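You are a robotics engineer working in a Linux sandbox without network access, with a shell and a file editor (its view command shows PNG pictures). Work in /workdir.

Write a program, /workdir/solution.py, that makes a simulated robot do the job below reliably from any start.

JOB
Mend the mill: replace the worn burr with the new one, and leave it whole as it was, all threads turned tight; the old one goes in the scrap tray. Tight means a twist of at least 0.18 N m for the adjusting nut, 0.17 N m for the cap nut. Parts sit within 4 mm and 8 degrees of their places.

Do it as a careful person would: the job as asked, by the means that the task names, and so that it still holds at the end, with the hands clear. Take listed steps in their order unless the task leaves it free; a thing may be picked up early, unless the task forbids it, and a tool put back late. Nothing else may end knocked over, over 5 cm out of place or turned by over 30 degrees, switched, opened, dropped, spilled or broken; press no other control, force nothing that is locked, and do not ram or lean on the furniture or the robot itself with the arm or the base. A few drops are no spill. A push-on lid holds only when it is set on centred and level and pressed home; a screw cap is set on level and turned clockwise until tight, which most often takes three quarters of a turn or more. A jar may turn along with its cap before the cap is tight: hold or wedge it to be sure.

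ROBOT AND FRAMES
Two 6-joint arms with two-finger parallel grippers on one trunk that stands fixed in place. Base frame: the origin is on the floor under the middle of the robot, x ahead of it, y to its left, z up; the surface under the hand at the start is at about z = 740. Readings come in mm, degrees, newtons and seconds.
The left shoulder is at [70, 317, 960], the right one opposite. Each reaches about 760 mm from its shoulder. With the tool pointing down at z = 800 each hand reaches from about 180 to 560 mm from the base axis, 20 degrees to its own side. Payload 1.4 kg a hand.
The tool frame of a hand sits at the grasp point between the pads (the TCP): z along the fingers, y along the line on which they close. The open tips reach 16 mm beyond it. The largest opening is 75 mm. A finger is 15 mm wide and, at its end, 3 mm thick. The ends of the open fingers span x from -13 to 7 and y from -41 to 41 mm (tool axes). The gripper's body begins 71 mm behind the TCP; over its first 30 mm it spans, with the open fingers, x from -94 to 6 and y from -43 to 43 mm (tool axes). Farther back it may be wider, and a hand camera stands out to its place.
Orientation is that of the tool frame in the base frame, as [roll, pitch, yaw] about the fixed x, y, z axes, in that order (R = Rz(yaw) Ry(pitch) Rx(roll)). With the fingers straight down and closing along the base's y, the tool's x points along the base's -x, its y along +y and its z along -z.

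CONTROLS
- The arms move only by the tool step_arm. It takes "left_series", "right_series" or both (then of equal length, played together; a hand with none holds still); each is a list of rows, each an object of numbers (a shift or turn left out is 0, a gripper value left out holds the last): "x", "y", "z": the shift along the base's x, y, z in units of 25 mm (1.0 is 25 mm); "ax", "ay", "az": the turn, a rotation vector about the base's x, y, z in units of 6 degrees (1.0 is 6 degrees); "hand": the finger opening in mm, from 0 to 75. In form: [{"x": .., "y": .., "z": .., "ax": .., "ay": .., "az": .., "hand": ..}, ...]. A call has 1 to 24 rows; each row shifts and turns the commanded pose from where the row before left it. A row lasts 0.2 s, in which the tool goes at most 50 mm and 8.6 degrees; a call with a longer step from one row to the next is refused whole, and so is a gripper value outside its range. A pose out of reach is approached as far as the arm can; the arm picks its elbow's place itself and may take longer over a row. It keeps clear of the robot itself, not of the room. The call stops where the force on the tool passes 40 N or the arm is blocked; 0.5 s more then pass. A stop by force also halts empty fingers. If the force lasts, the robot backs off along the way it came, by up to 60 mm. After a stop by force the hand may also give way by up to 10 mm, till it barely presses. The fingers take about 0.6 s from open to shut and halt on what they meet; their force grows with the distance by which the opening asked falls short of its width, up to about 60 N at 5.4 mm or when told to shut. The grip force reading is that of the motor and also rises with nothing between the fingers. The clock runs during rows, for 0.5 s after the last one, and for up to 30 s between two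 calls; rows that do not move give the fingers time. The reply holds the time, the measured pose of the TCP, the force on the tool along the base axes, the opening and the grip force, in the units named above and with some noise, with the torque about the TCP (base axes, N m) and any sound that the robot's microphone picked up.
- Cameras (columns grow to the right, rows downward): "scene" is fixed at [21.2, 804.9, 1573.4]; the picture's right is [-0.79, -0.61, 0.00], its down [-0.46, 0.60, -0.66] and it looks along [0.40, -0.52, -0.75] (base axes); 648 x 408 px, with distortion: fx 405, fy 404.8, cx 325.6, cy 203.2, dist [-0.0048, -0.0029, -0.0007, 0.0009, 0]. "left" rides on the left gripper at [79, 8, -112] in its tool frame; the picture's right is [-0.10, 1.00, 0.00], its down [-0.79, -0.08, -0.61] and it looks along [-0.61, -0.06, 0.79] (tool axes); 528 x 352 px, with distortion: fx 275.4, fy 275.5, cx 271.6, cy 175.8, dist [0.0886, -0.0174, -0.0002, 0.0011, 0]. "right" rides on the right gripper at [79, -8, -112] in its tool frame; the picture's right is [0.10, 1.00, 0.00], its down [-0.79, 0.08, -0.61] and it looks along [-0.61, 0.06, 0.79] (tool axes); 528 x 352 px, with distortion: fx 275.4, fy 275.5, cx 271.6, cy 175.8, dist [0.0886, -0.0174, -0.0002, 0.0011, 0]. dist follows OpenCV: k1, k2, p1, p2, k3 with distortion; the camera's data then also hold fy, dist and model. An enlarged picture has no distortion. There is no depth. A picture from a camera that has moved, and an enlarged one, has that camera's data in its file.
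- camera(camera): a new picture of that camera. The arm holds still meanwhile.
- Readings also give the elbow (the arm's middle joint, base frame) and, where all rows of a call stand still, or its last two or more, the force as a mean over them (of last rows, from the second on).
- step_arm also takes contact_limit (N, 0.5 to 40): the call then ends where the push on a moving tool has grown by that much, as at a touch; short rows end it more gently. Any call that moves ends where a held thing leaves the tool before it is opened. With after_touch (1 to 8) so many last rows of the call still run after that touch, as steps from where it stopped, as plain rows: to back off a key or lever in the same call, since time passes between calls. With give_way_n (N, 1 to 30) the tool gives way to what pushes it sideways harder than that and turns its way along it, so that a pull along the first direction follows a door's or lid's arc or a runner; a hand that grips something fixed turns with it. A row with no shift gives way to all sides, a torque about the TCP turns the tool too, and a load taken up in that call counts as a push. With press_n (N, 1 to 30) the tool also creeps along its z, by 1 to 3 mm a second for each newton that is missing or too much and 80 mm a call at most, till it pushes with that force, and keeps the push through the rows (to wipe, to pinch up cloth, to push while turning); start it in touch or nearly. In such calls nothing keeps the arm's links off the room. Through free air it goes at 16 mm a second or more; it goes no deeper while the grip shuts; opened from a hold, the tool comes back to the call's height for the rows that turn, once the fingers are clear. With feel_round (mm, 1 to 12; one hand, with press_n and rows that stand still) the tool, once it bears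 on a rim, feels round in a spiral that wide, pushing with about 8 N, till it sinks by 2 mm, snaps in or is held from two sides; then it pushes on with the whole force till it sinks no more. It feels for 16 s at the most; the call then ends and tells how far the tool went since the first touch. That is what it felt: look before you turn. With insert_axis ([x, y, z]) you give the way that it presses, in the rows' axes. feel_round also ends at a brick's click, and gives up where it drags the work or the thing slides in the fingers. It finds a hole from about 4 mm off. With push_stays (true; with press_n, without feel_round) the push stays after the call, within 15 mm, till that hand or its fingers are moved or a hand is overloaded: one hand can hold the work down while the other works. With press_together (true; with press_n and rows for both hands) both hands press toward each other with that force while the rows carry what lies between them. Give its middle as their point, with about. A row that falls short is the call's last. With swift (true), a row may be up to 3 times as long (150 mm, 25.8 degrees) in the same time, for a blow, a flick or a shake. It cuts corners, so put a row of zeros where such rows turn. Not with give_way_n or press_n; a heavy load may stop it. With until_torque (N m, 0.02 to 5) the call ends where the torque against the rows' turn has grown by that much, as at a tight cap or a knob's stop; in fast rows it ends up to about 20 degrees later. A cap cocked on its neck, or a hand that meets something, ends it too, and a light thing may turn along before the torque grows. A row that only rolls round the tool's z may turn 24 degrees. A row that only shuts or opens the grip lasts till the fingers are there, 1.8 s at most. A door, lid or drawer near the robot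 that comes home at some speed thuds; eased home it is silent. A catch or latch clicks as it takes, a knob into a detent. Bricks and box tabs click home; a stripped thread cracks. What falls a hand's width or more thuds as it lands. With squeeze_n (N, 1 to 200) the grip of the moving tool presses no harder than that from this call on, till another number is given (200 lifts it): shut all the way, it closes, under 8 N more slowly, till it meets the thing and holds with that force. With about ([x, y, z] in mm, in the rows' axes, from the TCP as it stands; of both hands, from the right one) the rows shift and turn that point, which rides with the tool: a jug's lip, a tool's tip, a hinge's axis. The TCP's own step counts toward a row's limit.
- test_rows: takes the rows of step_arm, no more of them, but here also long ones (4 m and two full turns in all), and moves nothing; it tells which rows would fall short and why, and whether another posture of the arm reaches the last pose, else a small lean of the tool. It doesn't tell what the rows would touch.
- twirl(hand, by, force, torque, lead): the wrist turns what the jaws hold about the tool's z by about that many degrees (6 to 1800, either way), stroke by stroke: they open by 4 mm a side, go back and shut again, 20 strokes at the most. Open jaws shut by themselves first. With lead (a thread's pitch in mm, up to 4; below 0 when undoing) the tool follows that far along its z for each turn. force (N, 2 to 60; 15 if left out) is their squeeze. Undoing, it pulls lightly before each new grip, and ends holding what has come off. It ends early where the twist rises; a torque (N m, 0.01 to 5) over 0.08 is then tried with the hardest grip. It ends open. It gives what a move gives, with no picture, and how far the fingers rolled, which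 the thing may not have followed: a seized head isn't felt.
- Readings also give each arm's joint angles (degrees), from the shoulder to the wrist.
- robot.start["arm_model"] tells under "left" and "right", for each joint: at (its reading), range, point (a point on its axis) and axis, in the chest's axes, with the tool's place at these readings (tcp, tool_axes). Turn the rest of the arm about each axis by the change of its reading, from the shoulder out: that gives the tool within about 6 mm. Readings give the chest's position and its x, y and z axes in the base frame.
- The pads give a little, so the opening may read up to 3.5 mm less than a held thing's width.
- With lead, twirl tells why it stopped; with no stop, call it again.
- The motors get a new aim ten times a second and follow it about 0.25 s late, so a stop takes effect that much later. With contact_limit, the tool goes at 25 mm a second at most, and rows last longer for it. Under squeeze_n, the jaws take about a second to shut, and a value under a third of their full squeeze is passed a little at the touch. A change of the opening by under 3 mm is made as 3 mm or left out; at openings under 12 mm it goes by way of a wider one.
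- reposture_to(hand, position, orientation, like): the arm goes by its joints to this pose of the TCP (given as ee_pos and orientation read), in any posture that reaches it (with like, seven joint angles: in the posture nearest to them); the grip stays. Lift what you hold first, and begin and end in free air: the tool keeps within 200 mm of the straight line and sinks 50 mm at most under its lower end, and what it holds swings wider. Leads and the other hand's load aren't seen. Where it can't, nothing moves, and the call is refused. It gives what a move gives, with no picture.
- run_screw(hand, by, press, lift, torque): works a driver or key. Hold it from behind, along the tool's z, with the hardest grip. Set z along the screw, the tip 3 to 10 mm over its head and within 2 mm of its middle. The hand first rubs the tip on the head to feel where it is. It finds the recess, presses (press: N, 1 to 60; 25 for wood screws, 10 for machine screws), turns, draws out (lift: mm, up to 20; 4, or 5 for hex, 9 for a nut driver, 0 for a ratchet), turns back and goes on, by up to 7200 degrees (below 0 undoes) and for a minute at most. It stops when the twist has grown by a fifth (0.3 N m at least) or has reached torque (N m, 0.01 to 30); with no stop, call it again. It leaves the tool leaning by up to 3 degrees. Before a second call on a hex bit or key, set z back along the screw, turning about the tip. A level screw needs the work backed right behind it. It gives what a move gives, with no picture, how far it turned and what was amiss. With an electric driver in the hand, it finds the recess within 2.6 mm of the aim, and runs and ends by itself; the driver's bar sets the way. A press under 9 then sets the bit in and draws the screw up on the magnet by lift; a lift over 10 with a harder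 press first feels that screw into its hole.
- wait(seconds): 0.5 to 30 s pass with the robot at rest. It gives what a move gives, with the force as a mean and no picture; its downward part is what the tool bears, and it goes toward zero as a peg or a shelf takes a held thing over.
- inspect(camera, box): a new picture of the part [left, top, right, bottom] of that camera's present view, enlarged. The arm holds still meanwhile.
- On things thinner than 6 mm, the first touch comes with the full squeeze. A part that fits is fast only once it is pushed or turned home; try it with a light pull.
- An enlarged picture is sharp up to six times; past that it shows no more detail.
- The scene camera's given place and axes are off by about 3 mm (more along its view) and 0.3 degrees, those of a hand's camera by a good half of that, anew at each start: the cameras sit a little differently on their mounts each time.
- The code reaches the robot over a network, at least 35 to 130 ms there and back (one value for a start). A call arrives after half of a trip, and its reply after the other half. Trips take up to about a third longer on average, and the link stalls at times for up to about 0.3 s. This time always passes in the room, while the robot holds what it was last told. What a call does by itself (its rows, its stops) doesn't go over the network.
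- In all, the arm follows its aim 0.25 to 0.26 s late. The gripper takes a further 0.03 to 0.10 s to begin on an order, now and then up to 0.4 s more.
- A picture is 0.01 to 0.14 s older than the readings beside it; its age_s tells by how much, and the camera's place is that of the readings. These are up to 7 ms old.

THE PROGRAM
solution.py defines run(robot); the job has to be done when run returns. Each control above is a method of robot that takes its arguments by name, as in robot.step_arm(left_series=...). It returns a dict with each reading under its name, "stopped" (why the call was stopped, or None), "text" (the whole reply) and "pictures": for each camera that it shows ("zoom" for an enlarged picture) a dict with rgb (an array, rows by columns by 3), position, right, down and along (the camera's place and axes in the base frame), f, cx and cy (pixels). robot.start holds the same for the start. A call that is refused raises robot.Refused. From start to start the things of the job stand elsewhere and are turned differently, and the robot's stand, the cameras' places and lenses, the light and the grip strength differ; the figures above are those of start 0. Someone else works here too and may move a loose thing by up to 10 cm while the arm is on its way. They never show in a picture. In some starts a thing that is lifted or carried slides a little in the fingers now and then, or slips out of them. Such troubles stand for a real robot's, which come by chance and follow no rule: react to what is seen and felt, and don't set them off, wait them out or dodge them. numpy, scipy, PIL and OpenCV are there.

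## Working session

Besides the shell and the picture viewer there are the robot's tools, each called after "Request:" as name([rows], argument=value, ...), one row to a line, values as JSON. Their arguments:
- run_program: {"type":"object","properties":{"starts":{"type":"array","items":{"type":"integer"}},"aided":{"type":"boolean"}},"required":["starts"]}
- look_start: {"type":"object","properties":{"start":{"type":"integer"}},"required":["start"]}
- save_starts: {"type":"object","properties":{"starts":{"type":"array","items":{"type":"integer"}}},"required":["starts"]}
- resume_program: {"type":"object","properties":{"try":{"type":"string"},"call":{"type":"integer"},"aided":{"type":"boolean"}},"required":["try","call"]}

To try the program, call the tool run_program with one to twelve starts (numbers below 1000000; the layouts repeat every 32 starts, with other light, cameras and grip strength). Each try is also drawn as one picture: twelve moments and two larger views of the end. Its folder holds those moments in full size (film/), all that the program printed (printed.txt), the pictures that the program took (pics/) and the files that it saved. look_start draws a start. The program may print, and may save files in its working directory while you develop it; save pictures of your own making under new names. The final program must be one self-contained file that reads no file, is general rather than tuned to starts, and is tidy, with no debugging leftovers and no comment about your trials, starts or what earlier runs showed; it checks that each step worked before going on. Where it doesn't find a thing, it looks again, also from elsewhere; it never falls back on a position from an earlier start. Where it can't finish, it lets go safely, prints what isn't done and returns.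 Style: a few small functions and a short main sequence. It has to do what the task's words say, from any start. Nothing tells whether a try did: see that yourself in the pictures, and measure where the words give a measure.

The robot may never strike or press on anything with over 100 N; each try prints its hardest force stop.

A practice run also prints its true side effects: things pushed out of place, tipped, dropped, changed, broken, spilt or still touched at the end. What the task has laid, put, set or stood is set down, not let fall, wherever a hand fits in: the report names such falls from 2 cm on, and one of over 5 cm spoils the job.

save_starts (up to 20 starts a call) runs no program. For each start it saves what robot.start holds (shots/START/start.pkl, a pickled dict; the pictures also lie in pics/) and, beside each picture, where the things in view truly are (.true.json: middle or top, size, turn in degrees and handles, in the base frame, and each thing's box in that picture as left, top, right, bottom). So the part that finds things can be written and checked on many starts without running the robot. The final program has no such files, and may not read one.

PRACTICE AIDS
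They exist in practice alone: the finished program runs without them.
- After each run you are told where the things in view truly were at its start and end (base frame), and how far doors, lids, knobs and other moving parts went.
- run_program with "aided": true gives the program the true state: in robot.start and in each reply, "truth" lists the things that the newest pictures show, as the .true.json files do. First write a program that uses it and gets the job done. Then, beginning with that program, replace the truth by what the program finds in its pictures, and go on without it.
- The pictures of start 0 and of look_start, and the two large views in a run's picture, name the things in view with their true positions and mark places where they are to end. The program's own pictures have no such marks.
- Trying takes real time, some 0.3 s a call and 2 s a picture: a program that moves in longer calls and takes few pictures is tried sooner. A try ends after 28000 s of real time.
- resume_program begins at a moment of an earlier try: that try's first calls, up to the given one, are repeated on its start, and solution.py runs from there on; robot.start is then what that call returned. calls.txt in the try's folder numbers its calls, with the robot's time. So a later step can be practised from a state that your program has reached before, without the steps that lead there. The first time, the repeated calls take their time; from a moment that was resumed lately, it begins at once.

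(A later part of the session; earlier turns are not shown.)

View /tmp/m0.png

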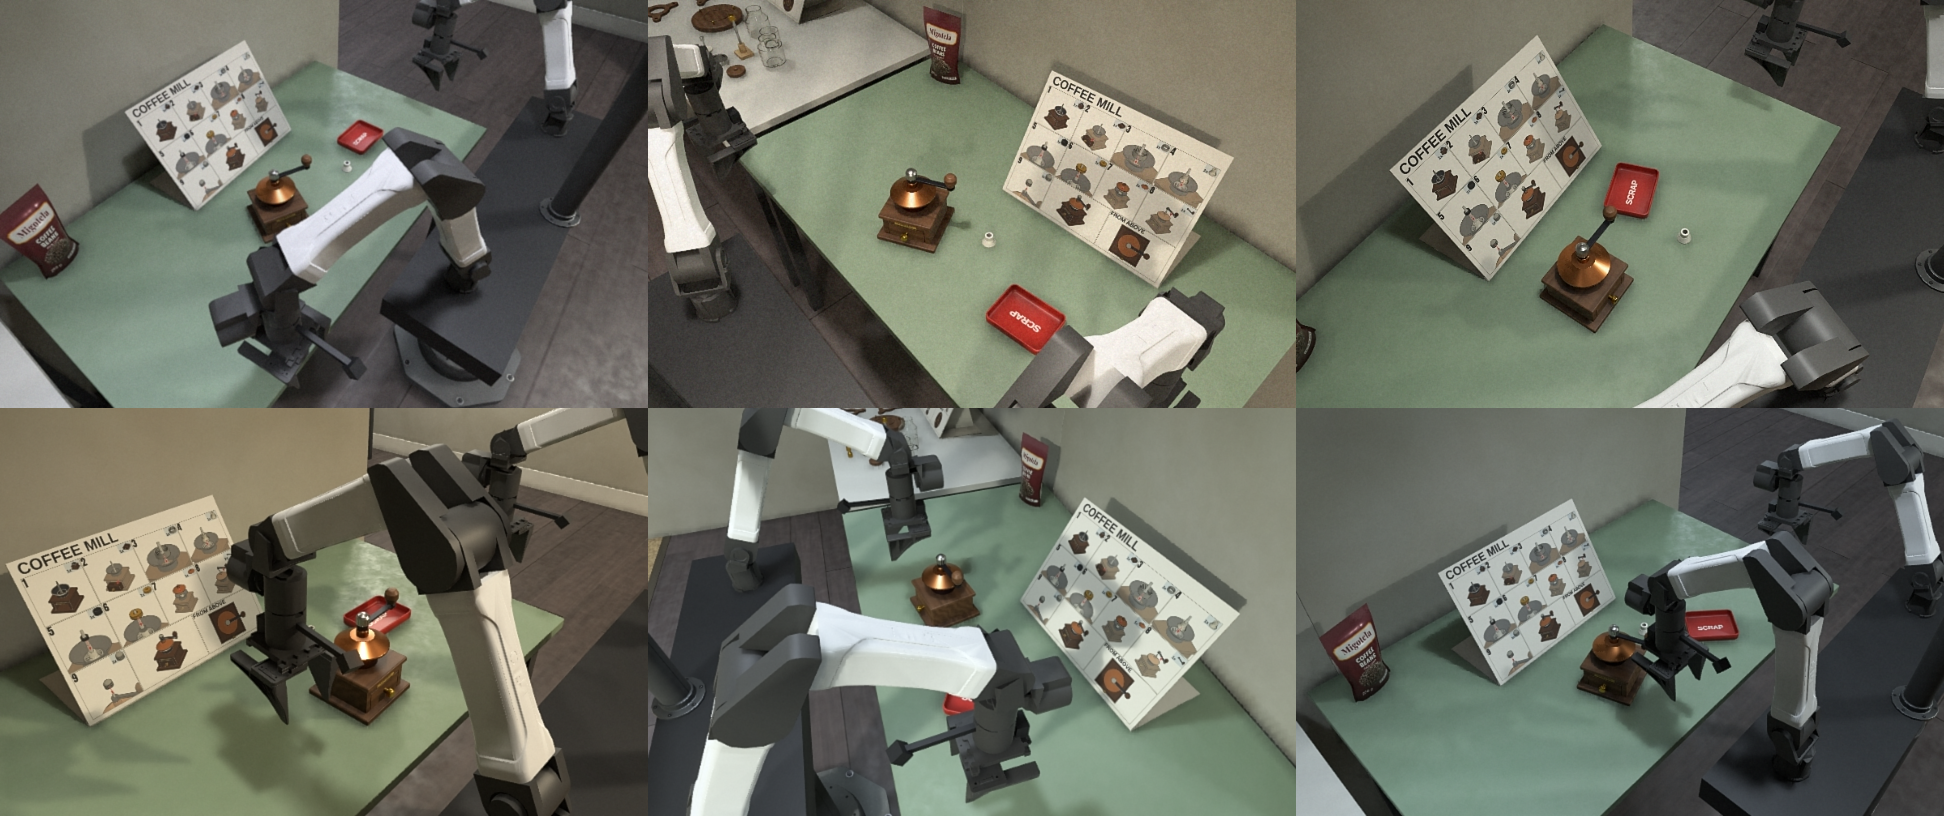

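View /tmp/m6.png

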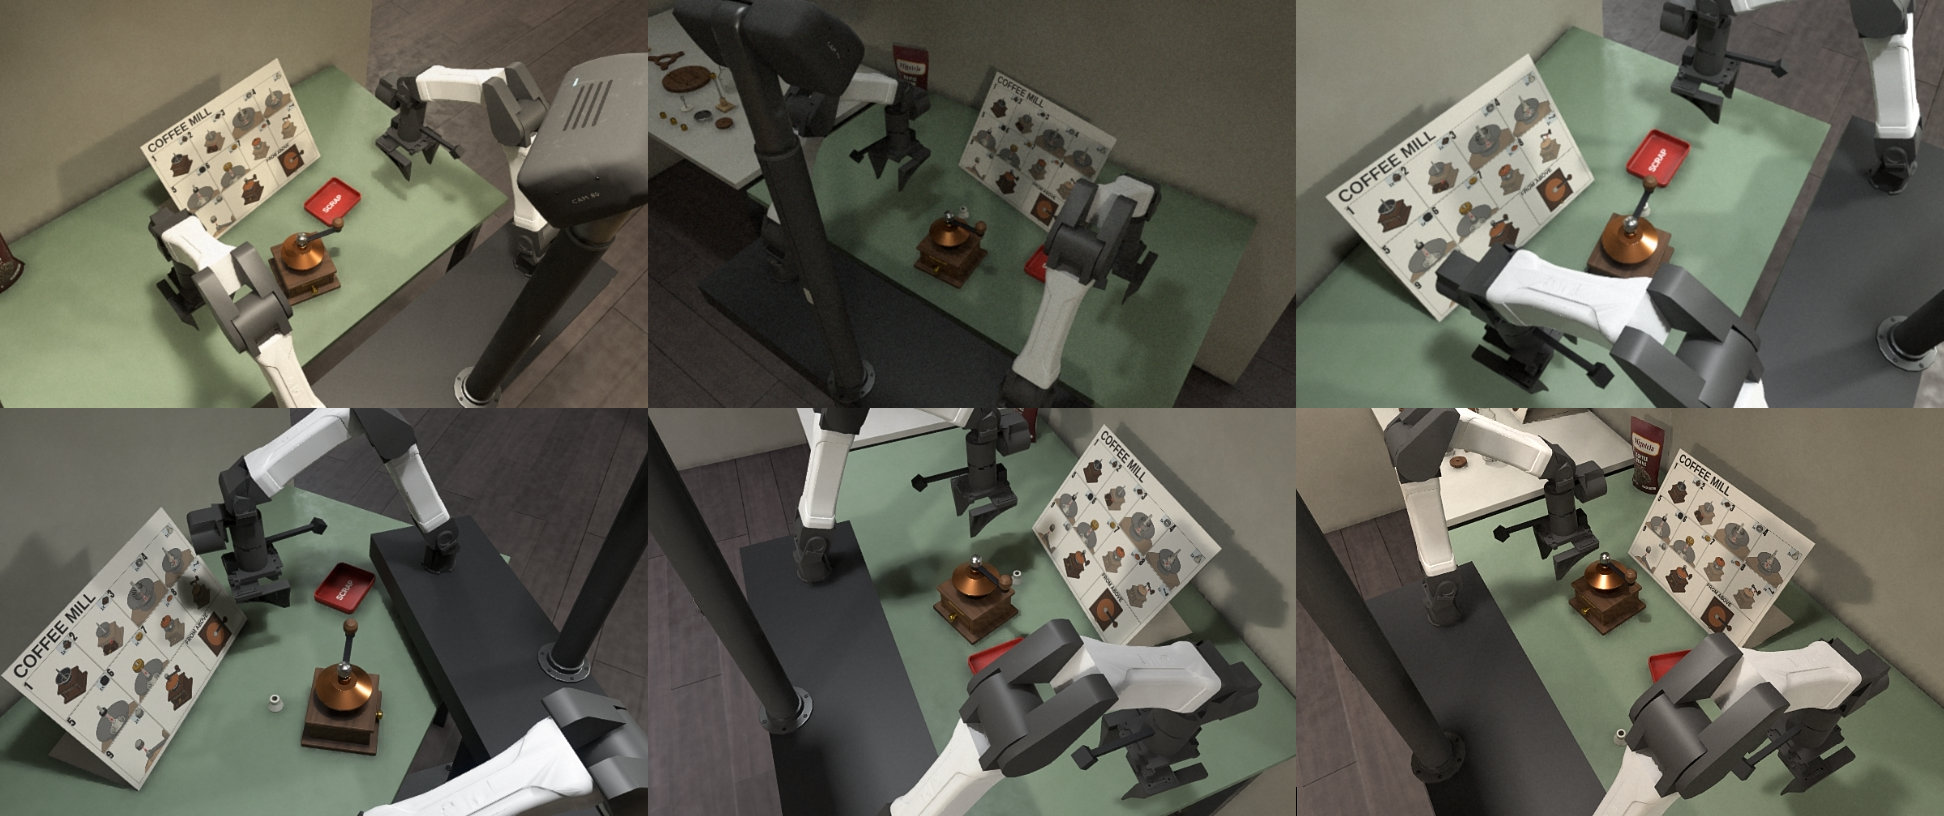

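View /tmp/m12.png

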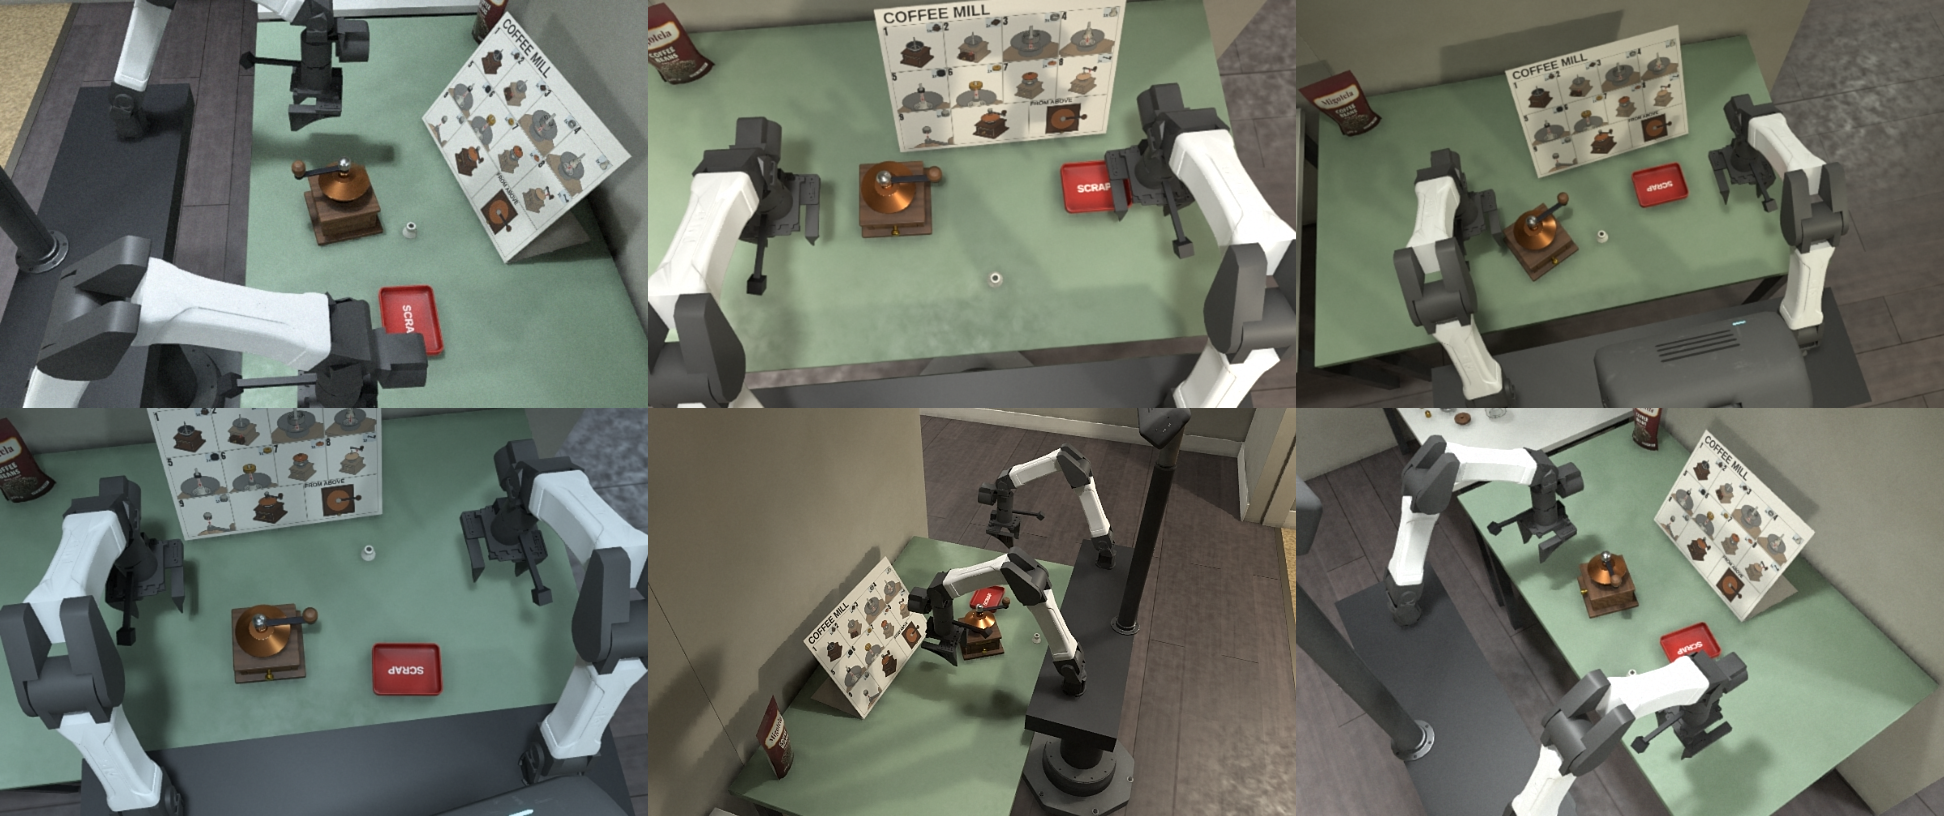

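```bash
cd /workdir; cat > solution.py <<'E'
import cv2
def run(robot):
    def z(n,b):
        r=robot.inspect(camera="scene",box=b)
        p=r['pictures']['zoom']
        print(n,p['rgb'].shape,{k:v for k,v in p.items() if k!='rgb'})
        cv2.imwrite(n+'.png',p['rgb'][:,:,::-1])
        return r
    r=z('a',[220,0,485,160])
    print(r['text'])
    z('b',[225,20,350,100]);z('c',[345,5,480,90]);z('d',[235,65,360,155]);z('e',[345,55,480,145])
    z('mill',[190,145,320,245]); z('burr',[325,262,370,297])
E
```

```text
(no output)
```

Request:
run_program(starts=[13], aided=true)

```text
start 13: the program ran to its end; ended at 0 s after 7 calls; force stops 0; side effects: none; picture: runs/003_start13/film.png
truly, at the start (base frame, mm): coffee mill middle [490.0, 133.0, 822.0], turned -91.0 degrees; grounds drawer middle [474.0, 134.0, 772.0], turned -91.0 degrees; burr middle [324.0, -46.0, 753.0], turned -56.0 degrees; copper hopper cover middle [490.0, 133.0, 865.0], turned -91.0 degrees; crank handle middle [489.0, 89.0, 901.0], turned -91.0 degrees; cap nut middle [490.0, 133.0, 903.0], turned -91.0 degrees; scrap top [490.0, -260.0, 744.0], turned -90.0 degrees; scrap tray middle [490.0, -260.0, 751.0], turned -90.0 degrees; leaflet middle [695.0, -87.0, 873.0], turned -89.0 degrees
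truly, at the end (base frame, mm): coffee mill middle [490.0, 133.0, 822.0], turned -91.0 degrees; grounds drawer middle [474.0, 134.0, 772.0], turned -91.0 degrees; burr middle [324.0, -46.0, 753.0], turned -56.0 degrees; copper hopper cover middle [490.0, 133.0, 865.0], turned -91.0 degrees; crank handle middle [489.0, 89.0, 901.0], turned -91.0 degrees; cap nut middle [490.0, 133.0, 903.0], turned -91.0 degrees; scrap top [490.0, -260.0, 744.0], turned -90.0 degrees; scrap tray middle [490.0, -260.0, 751.0], turned -90.0 degrees; leaflet middle [695.0, -87.0, 873.0], turned -89.0 degrees
a (411, 648, 3) {'position': array([ 193.3,    2.7, 1779.5]), 'right': array([-0.0825, -0.9966,  0.    ]), 'down': array([-0.962 ,  0.0797, -0.2611]), 'along': array([ 0.2602, -0.0215, -0.9653]), 'f': 1328.2, 'cx': 258.5, 'cy': 506.5, 'age_s': 0.054}
2.44 times; it has an f, cx and cy of its own
b (411, 648, 3) {'position': array([ 193.3,    2.7, 1779.5]), 'right': array([-0.0825, -0.9966,  0.    ]), 'down': array([-0.962 ,  0.0797, -0.2611]), 'along': array([ 0.2602, -0.0215, -0.9653]), 'f': 2783.9, 'cx': 519.7, 'cy': 939.2, 'age_s': 0.067}
c (411, 648, 3) {'position': array([ 193.3,    2.7, 1779.5]), 'right': array([-0.0825, -0.9966,  0.    ]), 'down': array([-0.962 ,  0.0797, -0.2611]), 'along': array([ 0.2602, -0.0215, -0.9653]), 'f': 2608.6, 'cx': -92.8, 'cy': 952.7, 'age_s': 0.061}
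d (411, 648, 3) {'position': array([ 193.3,    2.7, 1779.5]), 'right': array([-0.0825, -0.9966,  0.    ]), 'down': array([-0.962 ,  0.0797, -0.2611]), 'along': array([ 0.2602, -0.0215, -0.9653]), 'f': 2475.7, 'cx': 452.1, 'cy': 630.0, 'age_s': 0.074}
e (411, 648, 3) {'position': array([ 193.3,    2.7, 1779.5]), 'right': array([-0.0825, -0.9966,  0.    ]), 'down': array([-0.962 ,  0.0797, -0.2611]), 'along': array([ 0.2602, -0.0215, -0.9653]), 'f': 2478.0, 'cx': -72.1, 'cy': 675.7, 'age_s': 0.087}
mill (411, 648, 3) {'position': array([ 193.3,    2.7, 1779.5]), 'right': array([-0.0825, -0.9966,  0.    ]), 'down': array([-0.962 ,  0.0797, -0.2611]), 'along': array([ 0.2602, -0.0215, -0.9653]), 'f': 2228.9, 'cx': 613.7, 'cy': 238.8, 'age_s': 0.08}
burr (411, 648, 3) {'position': array([ 193.3,    2.7, 1779.5]), 'right': array([-0.0825, -0.9966,  0.    ]), 'down': array([-0.962 ,  0.0797, -0.2611]), 'along': array([ 0.2602, -0.0215, -0.9653]), 'f': 6367.0, 'cx': 67.7, 'cy': -689.2, 'age_s': 0.084}
```

```bash
cd /workdir; ls -R runs/003_start13 | head -50; cat runs/003_start13/calls.txt; cd runs/003_start13; python3 -c "
import cv2,numpy as np,glob
def g(n): return cv2.imread(glob.glob('**/'+n+'.png',recursive=True)[0])
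cv2.imwrite('/tmp/l.png',cv2.resize(np.vstack([np.hstack([g('b'),g('c')]),np.hstack([g('d'),g('e')])]),None,fx=1.4,fy=1.4,interpolation=cv2.INTER_CUBIC))
cv2.imwrite('/tmp/l2.png',np.hstack([g('mill'),g('burr')]))
"
```

```text
runs/003_start13:
a.png
b.png
burr.png
c.png
calls.txt
d.png
e.png
film
film.png
mill.png
pics
printed.txt
solution.py

runs/003_start13/film:
00_0s.png
01_0s.png
02_0s.png
03_0s.png
04_0s.png
05_0s.png
06_0s.png
07_0s.png
08_0s.png
09_0s.png
10_0s.png
11_0s.png

runs/003_start13/pics:
000_left.json
000_left.png
000_right.json
000_right.png
000_scene.json
000_scene.png
001_zoom.json
001_zoom.png
002_zoom.json
002_zoom.png
003_zoom.json
003_zoom.png
004_zoom.json
004_zoom.png
005_zoom.json
005_zoom.png
006_zoom.json
006_zoom.png
007_zoom.json
007_zoom.png
1 0.1 s inspect
2 0.1 s inspect
3 0.2 s inspect
4 0.3 s inspect
5 0.3 s inspect
6 0.4 s inspect
7 0.5 s inspect
```

View /tmp/l.png

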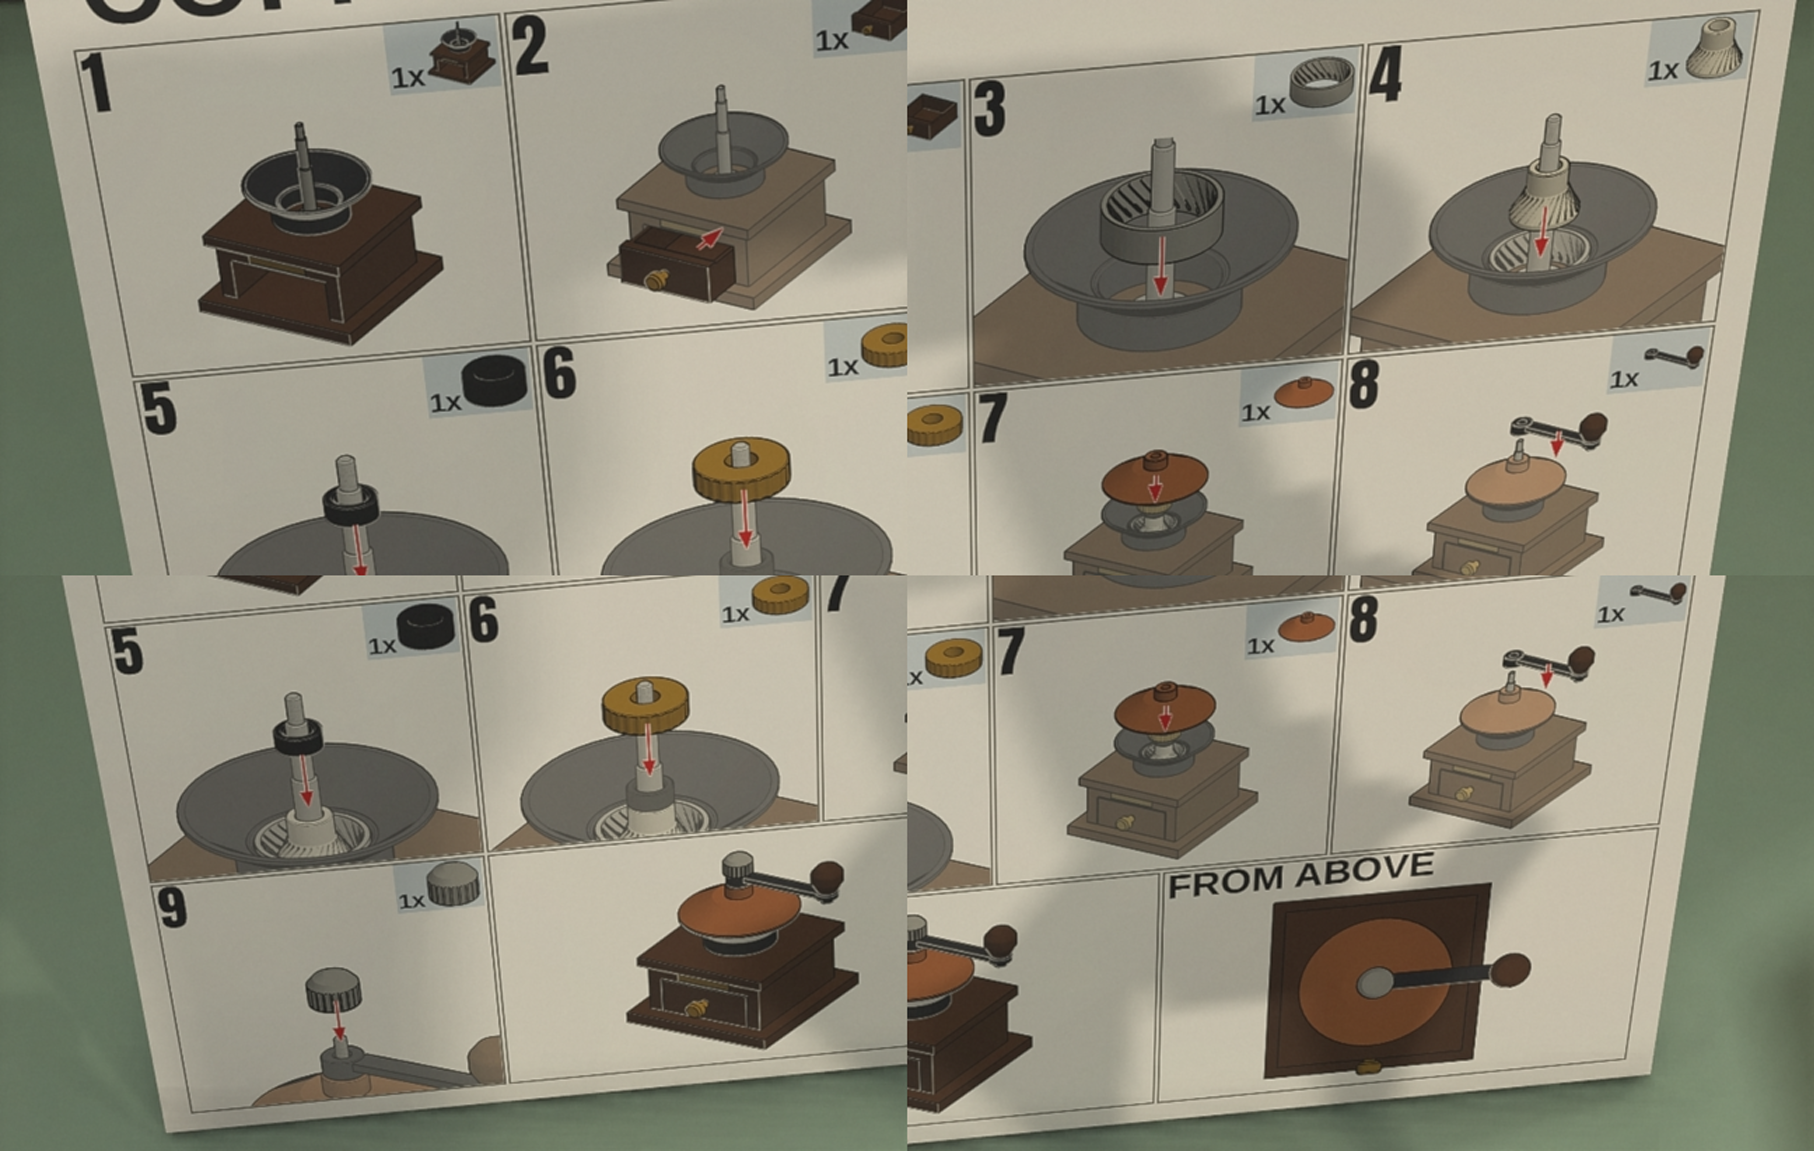

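View /tmp/l2.png

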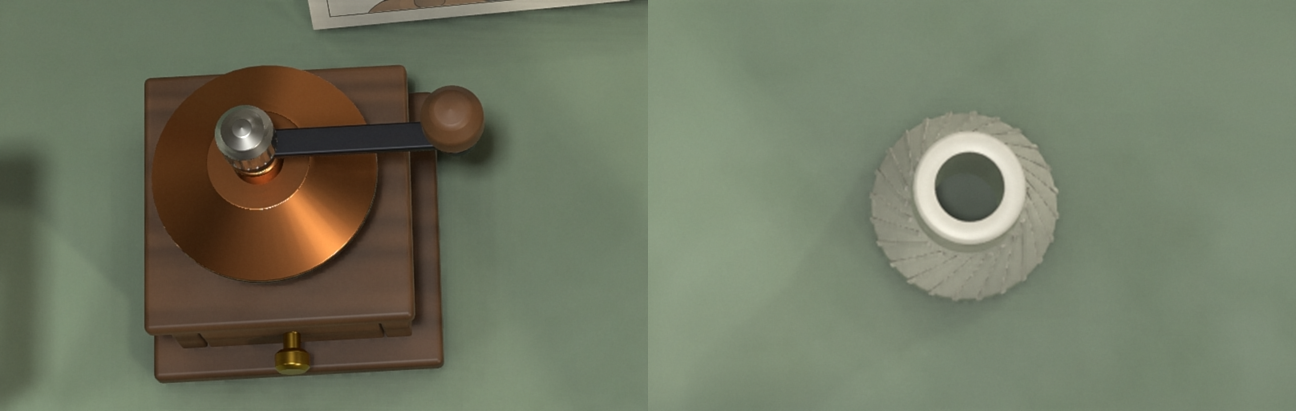

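```bash
cd /workdir; cat > /tmp/a.py <<'E'
import pickle,json,numpy as np,cv2
ims=[]
for s in range(32):
    d=pickle.load(open(f'shots/{s}/start.pkl','rb'))
    T={}
    for c in ('scene','left','right'):
        for th in json.load(open(f'shots/{s}/pics/000_{c}.true.json'))['things']: T[th['name']]=th
    def g(n):
        if n not in T: return '   ?   '
        c=np.array(T[n]['centre'][:2]); return '(%4d,%4d) L%3d R%3d'%(*c,np.hypot(*(c-[60,300])),np.hypot(*(c-[60,-300])))
    print(s,'mill',g('coffee mill'),T.get('coffee mill',{}).get('yaw'),T.get('crank handle',{}).get('yaw'),'| burr',g('burr'),'| tray',g('scrap tray'),'|leaf',T.get('leaflet',{}).get('centre'),[n for n in T if n not in('coffee mill','burr','scrap tray','scrap','leaflet','crank handle','cap nut','grounds drawer','copper hopper cover')], d['left_ee_pos'][:2],d['right_ee_pos'][:2],T.get('coffee mill',{}).get('size'))
    ims.append(d['pictures']['scene']['rgb'][:,:,::-1])
a=[cv2.resize(i,(486,306),interpolation=cv2.INTER_AREA) for i in ims[18:]]+[np.zeros((306,486,3),np.uint8)]*2
cv2.imwrite('/tmp/m.png',np.vstack([np.hstack(a[i:i+4]) for i in range(0,16,4)]))
E
python3 /tmp/a.py
```

```text
0 mill ( 532, 335) L473 R791 -116.0 -116.0 | burr ( 497,  75) L491 R575 | tray ( 540, -60) L600 R536 |leaf None [] [194.1, 625.8] [396.8, -301.5] [136.0, 136.0, 165.0]
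1 mill ( 492, 304) L432 R742 -60.0 -60.0 | burr ( 580, 158) L539 R692 | tray ( 497, -36) L551 R510 |leaf None [] [197.2, 624.4] [397.4, -301.0] [136.0, 136.0, 165.0]
2 mill ( 497, 345) L439 R779 -89.0 -89.0 | burr ( 398, 133) L377 R549 | tray    ?    |leaf None [] [187.6, 627.2] [396.4, -301.9] [136.0, 136.0, 165.0]
3 mill ( 463,  99) L450 R567 -86.0 -86.0 | burr ( 651,  38) L646 R680 | tray ( 590,-110) L670 R563 |leaf [837.0, 285.0, 873.0] [] [397.1, 300.2] [396.8, -302.1] [136.0, 136.0, 165.0]
4 mill ( 496, 192) L449 R657 -80.0 -80.0 | burr ( 515,  19) L534 R555 | tray ( 491, -97) L585 R476 |leaf None [] [397.1, 300.3] [397.7, -298.9] [136.0, 136.0, 165.0]
5 mill ( 515, 297) L455 R750 -160.0 -160.0 | burr ( 571, 128) L539 R666 | tray ( 452,  -3) L495 R491 |leaf None [] [308.5, 299.6] [397.3, -300.3] [136.0, 136.0, 165.0]
6 mill ( 413,  55) L429 R500 -107.0 -107.0 | burr    ?    | tray ( 528,-135) L638 R496 |leaf None [] [396.8, 299.6] [397.2, -299.3] [136.0, 136.0, 165.0]
7 mill ( 369,  86) L375 R494 -86.0 -86.0 | burr ( 519, 156) L481 R647 | tray ( 489,-146) L618 R455 |leaf [723.0, 64.0, 873.0] [] [398.7, 299.6] [396.3, -302.2] [136.0, 136.0, 165.0]
8 mill ( 418,  47) L438 R498 -84.0 -84.0 | burr ( 455, -77) L546 R453 | tray ( 490,-210) L667 R439 |leaf [716.0, 95.0, 873.0] [] [397.6, 299.5] [397.7, -299.8] [136.0, 136.0, 165.0]
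9 mill ( 340, -66) L460 R364 -114.0 -114.0 | burr ( 454,-131) L583 R428 | tray ( 233,-389) L710 R194 |leaf [667.0, -253.0, 873.0] [] [398.0, 301.1] [397.3, -299.0] [136.0, 136.0, 165.0]
10 mill ( 363, 167) L330 R556 -71.0 -71.0 | burr ( 486, 218) L433 R670 | tray ( 361,   1) L424 R425 |leaf [684.0, 150.0, 873.0] [] [393.2, 298.2] [398.1, -300.4] [136.0, 136.0, 165.0]
11 mill ( 410, 240) L355 R643 -81.0 -81.0 | burr ( 259, -79) L428 R297 | tray ( 447, -19) L501 R478 |leaf [657.0, 169.0, 873.0] [] [305.8, 300.4] [396.8, -302.2] [136.0, 136.0, 165.0]
12 mill ( 487, 140) L455 R613 -169.0 -169.0 | burr ( 620,  86) L599 R680 | tray ( 590,-110) L670 R563 |leaf [838.0, 229.0, 873.0] [] [397.2, 299.6] [397.7, -297.8] [136.0, 136.0, 165.0]
13 mill ( 490, 133) L461 R610 -91.0 -91.0 | burr ( 324, -46) L435 R366 | tray ( 490,-260) L706 R431 |leaf [695.0, -87.0, 873.0] [] [396.9, 300.3] [397.9, -300.8] [136.0, 136.0, 165.0]
14 mill ( 427, 182) L385 R605 -64.0 -64.0 | burr ( 417,  31) L447 R486 | tray ( 524,-142) L640 R490 |leaf [731.0, -34.0, 873.0] [] [397.4, 300.6] [399.2, -297.9] [136.0, 136.0, 165.0]
15 mill ( 349, 124) L338 R513 -91.0 -91.0 | burr ( 525, -97) L611 R507 | tray ( 272,-134) L483 R269 |leaf [703.0, 73.0, 873.0] [] [397.1, 300.6] [395.4, -299.7] [136.0, 136.0, 165.0]
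16 mill ( 399, 109) L389 R531 -148.0 -148.0 | burr ( 221,  36) L309 R372 | tray ( 440,-110) L559 R424 |leaf [694.0, 295.0, 873.0] [] [397.3, 298.1] [396.8, -299.7] [136.0, 136.0, 165.0]
17 mill ( 532, 166) L490 R663 -106.0 -107.0 | burr ( 448, -80) L543 R446 | tray ( 614, -93) L679 R591 |leaf None [] [398.1, 297.9] [396.7, -299.5] [136.0, 136.0, 165.0]
18 mill ( 359, 217) L310 R597 -105.0 -105.0 | burr ( 524, 118) L498 R624 | tray ( 494,   3) L525 R529 |leaf [687.0, 137.0, 873.0] [] [396.8, 301.9] [397.1, -301.7] [136.0, 136.0, 165.0]
19 mill ( 464, 142) L433 R598 -62.0 -62.0 | burr ( 314, 214) L268 R573 | tray ( 382, -78) L496 R391 |leaf [693.0, 108.0, 873.0] [] [398.5, 299.5] [396.8, -299.9] [136.0, 136.0, 165.0]
20 mill ( 394, -79) L505 R400 -136.0 -136.0 | burr ( 467,-195) L640 R420 | tray ( 262,-303) L635 R202 |leaf [644.0, -315.0, 873.0] [] [396.7, 299.8] [393.4, -299.7] [136.0, 136.0, 165.0]
21 mill ( 420, 212) L370 R625 -98.0 -98.0 | burr ( 489,  54) L494 R556 | tray ( 460,-170) L617 R420 |leaf [693.0, 112.0, 873.0] [] [398.4, 300.7] [396.5, -301.2] [136.0, 136.0, 165.0]
22 mill ( 451,  75) L451 R541 -52.0 -53.0 | burr ( 594,  -1) L612 R612 | tray ( 494,-174) L642 R451 |leaf None [] [397.1, 300.9] [397.2, -299.7] [136.0, 136.0, 165.0]
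23 mill ( 469, 211) L418 R654 -173.0 -173.0 | burr ( 561,  58) L556 R615 | tray ( 540,-110) L631 R516 |leaf [788.0, 105.0, 873.0] [] [397.7, 299.5] [397.5, -302.2] [136.0, 136.0, 165.0]
24 mill ( 388,  48) L413 R478 -76.0 -76.0 | burr ( 549,  52) L548 R602 | tray ( 460,-141) L595 R430 |leaf None [] [395.6, 300.4] [397.5, -299.7] [136.0, 136.0, 165.0]
25 mill ( 477, 211) L426 R659 -62.0 -62.0 | burr ( 521, -64) L587 R517 | tray ( 490,-210) L667 R439 |leaf [780.0, 110.0, 873.0] [] [396.7, 299.8] [397.0, -302.2] [136.0, 136.0, 165.0]
26 mill ( 442, 185) L398 R617 -140.0 -140.0 | burr ( 307, 191) L269 R549 | tray ( 440, -60) L523 R449 |leaf [696.0, 326.0, 873.0] [] [398.2, 298.8] [396.2, -301.2] [136.0, 136.0, 165.0]
27 mill ( 508, 143) L474 R630 -139.0 -139.0 | burr ( 654,  50) L644 R689 | tray ( 640,-160) L740 R596 |leaf None [] [397.1, 302.6] [397.0, -298.0] [136.0, 136.0, 165.0]
28 mill ( 405, 221) L353 R624 -147.0 -147.0 | burr ( 455,  91) L446 R555 | tray ( 330, -41) L434 R374 |leaf [760.0, 204.0, 873.0] [] [399.0, 300.6] [396.6, -301.5] [136.0, 136.0, 165.0]
29 mill ( 511, 136) L479 R627 -40.0 -40.0 | burr ( 327, 125) L319 R501 | tray ( 490,-160) L629 R452 |leaf [785.0, 108.0, 873.0] [] [396.9, 300.9] [397.1, -298.3] [136.0, 136.0, 165.0]
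30 mill ( 462,  80) L458 R553 -53.0 -53.0 | burr ( 393, -59) L489 R411 | tray ( 490,-160) L629 R452 |leaf [761.0, 136.0, 873.0] [] [396.5, 298.2] [397.6, -298.5] [136.0, 136.0, 165.0]
31 mill ( 445, 261) L386 R680 -131.0 -131.0 | burr ( 312, 143) L296 R509 | tray ( 440,-110) L559 R424 |leaf [687.0, 210.0, 873.0] [] [306.7, 298.0] [397.2, -297.8] [136.0, 136.0, 165.0]
```

View /tmp/m.png

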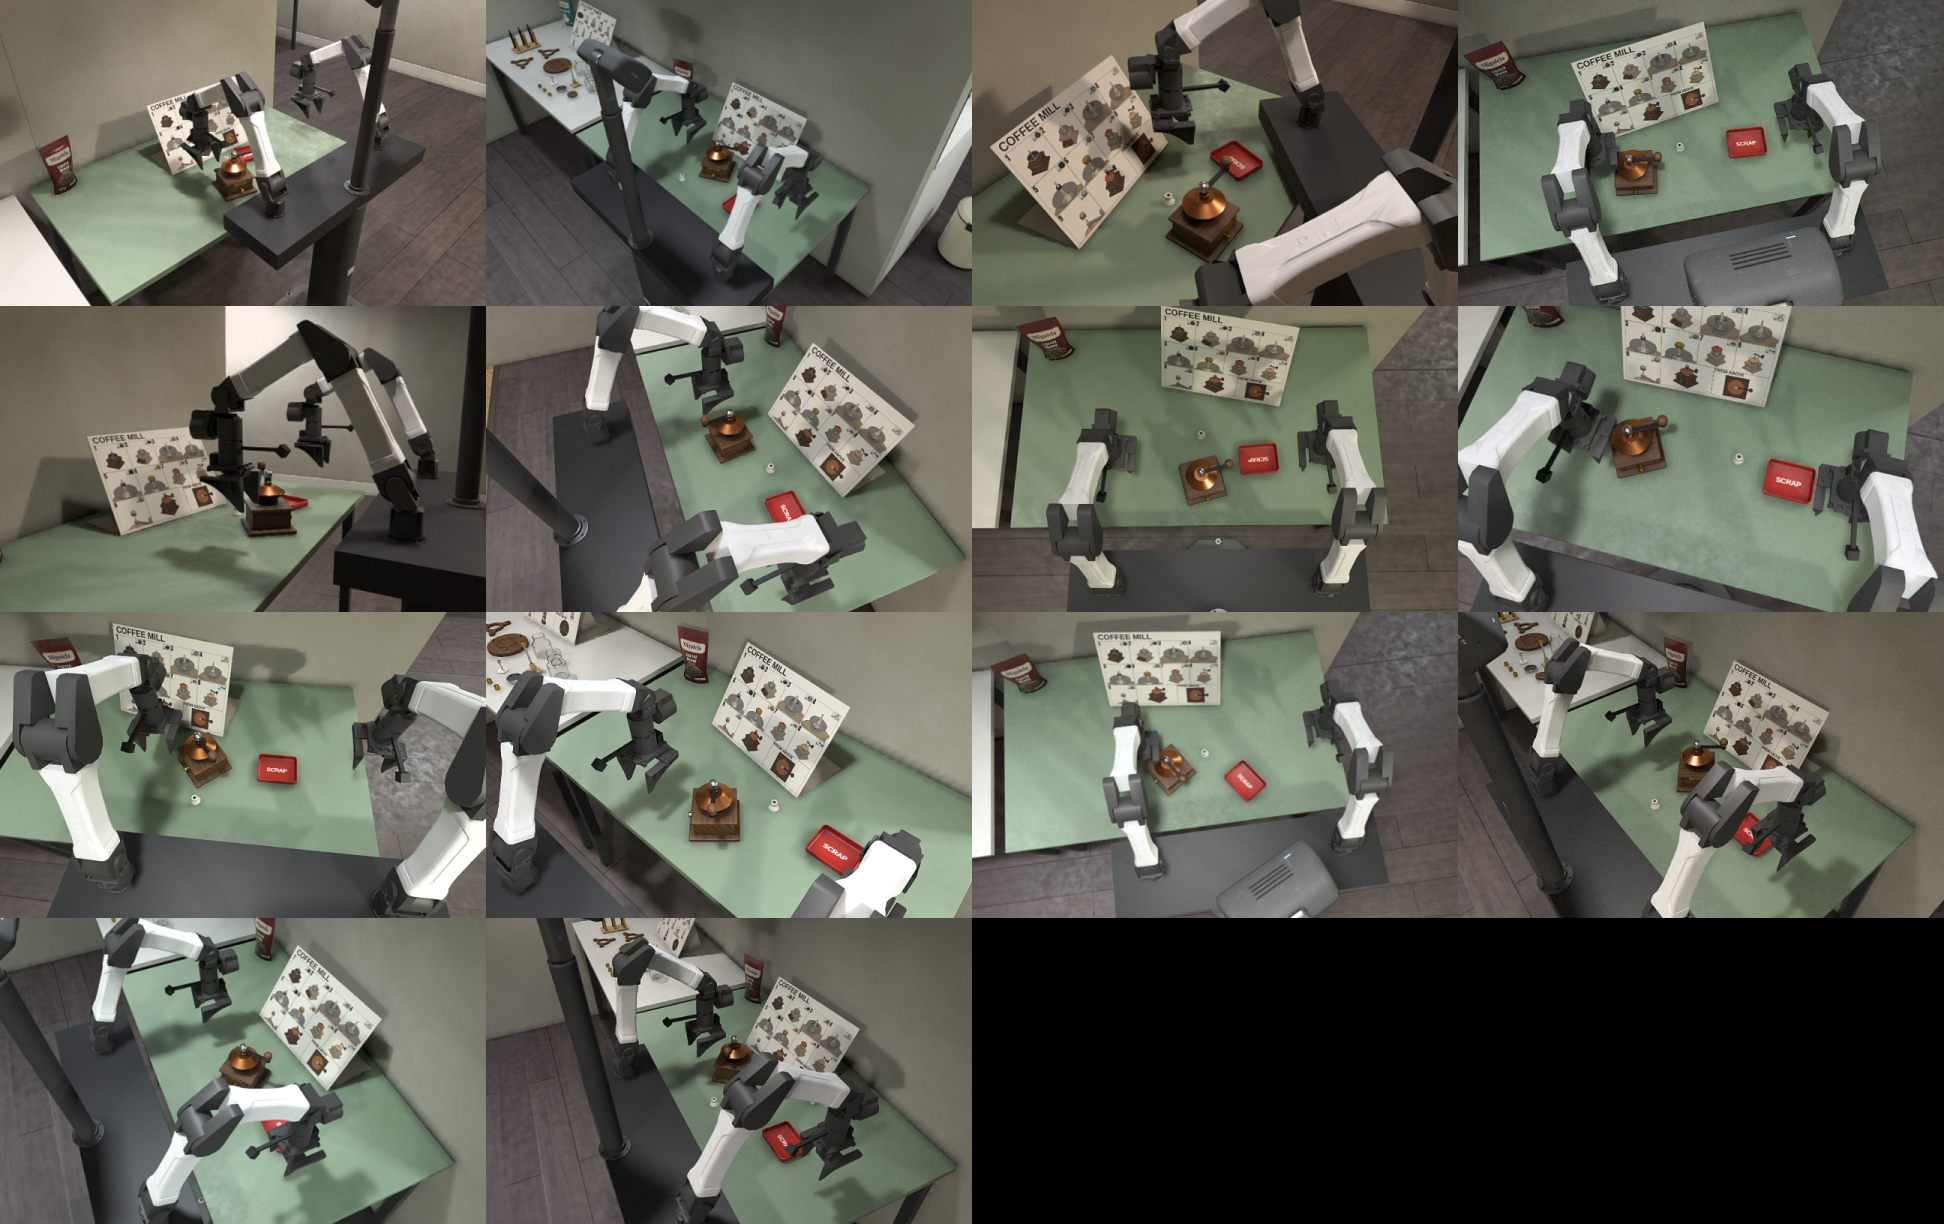

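```bash
mkdir -p /workdir/dev; cd /workdir/dev; cat > kin.py <<'E'
import numpy as np, cv2
from scipy.spatial.transform import Rotation as Rot
def rpy(o): return Rot.from_euler('xyz',o,degrees=True).as_matrix()
def rv(v): return Rot.from_rotvec(np.radians(v)).as_matrix()
def logm(R): return np.degrees(Rot.from_matrix(R).as_rotvec())
DOWN=np.diag([-1.,1,-1])
class Kin:
    def __init__(s,start,side):
        m=start['arm_model'][side]; k=[0,1,3,4,5,6]
        c=np.array(start['chest position'])
        s.q0=np.array(m['at'])[k]; s.lim=np.array(m['range'])[k]
        s.pt=np.array(m['point'])[k]+c; s.ax=np.array(m['axis'])[k]
        s.ax/=np.linalg.norm(s.ax,axis=1)[:,None]
        s.p0=np.array(m['tcp'])+c; s.R0=Rot.from_matrix(np.array(m['tool_axes']).T).as_matrix()
    def fk(s,q):
        R=np.eye(3);t=np.zeros(3);pts=[];axs=[]
        for i in range(6):
            pts.append(R@s.pt[i]+t);axs.append(R@s.ax[i])
            Q=cv2.Rodrigues(s.ax[i]*np.radians(q[i]-s.q0[i]))[0]
            t=t+R@(s.pt[i]-Q@s.pt[i]);R=R@Q
        p=R@s.p0+t;pts=np.array(pts);axs=np.array(axs)
        J=np.vstack([np.cross(axs,p-pts).T,axs.T])
        return p,R@s.R0,J,pts
    def ik(s,p,R,q=None):
        q=np.array([0,30,90,60,90,0.]) if q is None else np.array(q,float)
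        W=np.array([1,1,1,200,200,200.])
        for _ in range(60):
            a,B,J,_=s.fk(q)
            e=np.r_[p-a,np.radians(logm(R@B.T))]*W
            if np.linalg.norm(e)<.05:return q
            J=J*W[:,None]
            d=np.degrees(np.linalg.solve(J.T@J+25*np.eye(6),J.T@e))
            q=np.clip(q+d*min(1,20/np.abs(d).max()),s.lim[:,0],s.lim[:,1])
        return None
E
cat > /tmp/r.py <<'E'
import sys;sys.path.insert(0,'/workdir/dev')
from kin import *
import pickle
d=pickle.load(open('/workdir/shots/14/start.pkl','rb'))
K=Kin(d,'left')
print(K.pt,K.ax,K.p0)
for tilt in (0,5,10,20,30,40):
  for yaw in (0,45,60,90,110):
    out=[]
    for z in (760,800,850,900,920,940,960,1000):
        ok=[r for r in range(150,760,5) if K.ik(np.array([60+r,300,z]),rv([0,-tilt,0])@rv([0,0,yaw])@DOWN) is not None]
        out.append('%d:%d-%d'%(z,min(ok),max(ok)) if ok else '-')
    print(tilt,yaw,*out)
    if tilt>10:break
E
time python3 /tmp/r.py
```

```text
[[  59.9  300.   919. ]
 [  79.9  300.1  959.9]
 [ 199.2  300.6 1195.4]
 [ 441.2  301.6 1124.1]
 [ 480.7  301.8 1050.1]
 [ 441.3  301.4 1014.8]] [[ 0.00000000e+00  0.00000000e+00 -1.00000000e+00]
 [-4.29996025e-03  9.99990755e-01  0.00000000e+00]
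 [-4.29996025e-03  9.99990755e-01  0.00000000e+00]
 [-4.29996025e-03  9.99990755e-01  0.00000000e+00]
 [ 9.99990255e-01  4.29995810e-03  9.99990255e-04]
 [-9.99984375e-04  5.49991406e-03  9.99984375e-01]] [397.4 300.7 883.7]
0 0 760:150-490 800:150-485 850:150-470 900:150-450 920:150-440 940:150-425 960:150-405 1000:150-350
0 45 760:150-500 800:150-495 850:150-485 900:150-465 920:150-450 940:150-435 960:150-415 1000:150-365
0 60 760:150-510 800:150-505 850:150-495 900:150-470 920:150-460 940:150-445 960:150-425 1000:150-370
0 90 760:150-530 800:150-525 850:150-515 900:150-495 920:150-480 940:150-465 960:150-445 1000:150-395
0 110 760:150-545 800:150-540 850:150-530 900:150-510 920:150-495 940:150-480 960:150-460 1000:150-410
5 0 760:150-510 800:150-505 850:150-495 900:150-475 920:150-465 940:150-455 960:150-440 1000:150-395
5 45 760:150-520 800:150-515 850:150-505 900:150-490 920:150-480 940:150-465 960:150-450 1000:150-410
5 60 760:150-530 800:150-525 850:150-515 900:150-495 920:150-485 940:150-475 960:150-460 1000:150-420
5 90 760:150-550 800:150-545 850:150-535 900:150-520 920:150-510 940:150-495 960:150-480 1000:150-440
5 110 760:150-565 800:150-560 850:150-550 900:150-535 920:150-525 940:150-515 960:150-500 1000:150-460
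10 0 760:150-530 800:150-525 850:150-515 900:150-500 920:150-490 940:150-480 960:150-465 1000:150-430
10 45 760:150-540 800:150-535 850:150-525 900:150-510 920:150-500 940:150-490 960:150-480 1000:150-445
10 60 760:150-550 800:150-545 850:150-535 900:150-520 920:150-510 940:150-500 960:150-490 1000:150-455
10 90 760:150-570 800:150-570 850:150-560 900:150-540 920:150-535 940:150-525 960:150-515 1000:150-480
10 110 760:150-590 800:150-585 850:150-575 900:150-560 920:150-550 940:150-540 960:150-530 1000:150-500
20 0 760:150-575 800:150-570 850:150-560 900:150-540 920:150-535 940:150-525 960:150-515 1000:150-490
30 0 760:185-615 800:150-610 850:150-600 900:150-585 920:150-580 940:150-570 960:150-560 1000:150-540
40 0 760:225-655 800:210-650 850:150-645 900:150-630 920:150-625 940:150-615 960:150-610 1000:150-590
real	1m28.384s
user	1m28.236s
sys	0m0.064s
```

```bash
cd /workdir; cat dev/kin.py > solution.py; cat >> solution.py <<'E'
import time,pickle,os,sys
def run(robot):
    print(os.getcwd(), os.path.exists('/workdir/dev/kin.py'), dir(robot))
    K=Kin(robot.start,'left')
    def show(r,n=''):
        q=np.array(r['left_joint angles'])[[0,1,3,4,5,6]]
        p,R,_,_=K.fk(q)
        print(n,r['time'],r['left_ee_pos'],r['left_orientation'],'F',r['left_contact_force'],r['left_wrist_torque'],r['left_gripper_width'],'fk',np.round(p-r['left_ee_pos'],1),r['stopped'],list(r['pictures']))
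        return r
    def mv(d,a=(0,0,0),n=4,**k):
        row=dict(x=d[0]/25/n,y=d[1]/25/n,z=d[2]/25/n,ax=a[0]/6/n,ay=a[1]/6/n,az=a[2]/6/n)
        t=time.time()
        r=robot.step_arm(left_series=[row]*n,**k)
        return show(r,'%s %s %.1fs'%(d,a,time.time()-t))
    show(robot.start)
    r=mv((0,0,0));print(r['text']);print(r.keys())
    mv((0,0,0));mv((0,0,0))
    mv((0,0,80))
    show(robot.wait(seconds=1))
    mv((0,0,0))
    mv((30,-118,0),(0,0,-20),8)
    r=robot.camera(camera='left');print(r['text'],r['truth'])
    for i in range(6): mv((1,0,0),n=1)
    for i in range(8): mv((-1,0,0),n=1)
    for i in range(6): mv((0,1,0),n=1)
    for i in range(8): mv((0,-1,0),n=1)
    for i in range(6): mv((0,0,1),n=1)
    for i in range(8): mv((0,0,-1),n=1)
    r=robot.camera(camera='left')
    r=robot.inspect(camera='left',box=[180,100,380,233])
    mv((0,0,0),(0,0,45),8)
    r=robot.camera(camera='left')
    mv((0,0,0),(0,0,45),8)
    r=robot.camera(camera='left')
E
```

```text
(no output)
```

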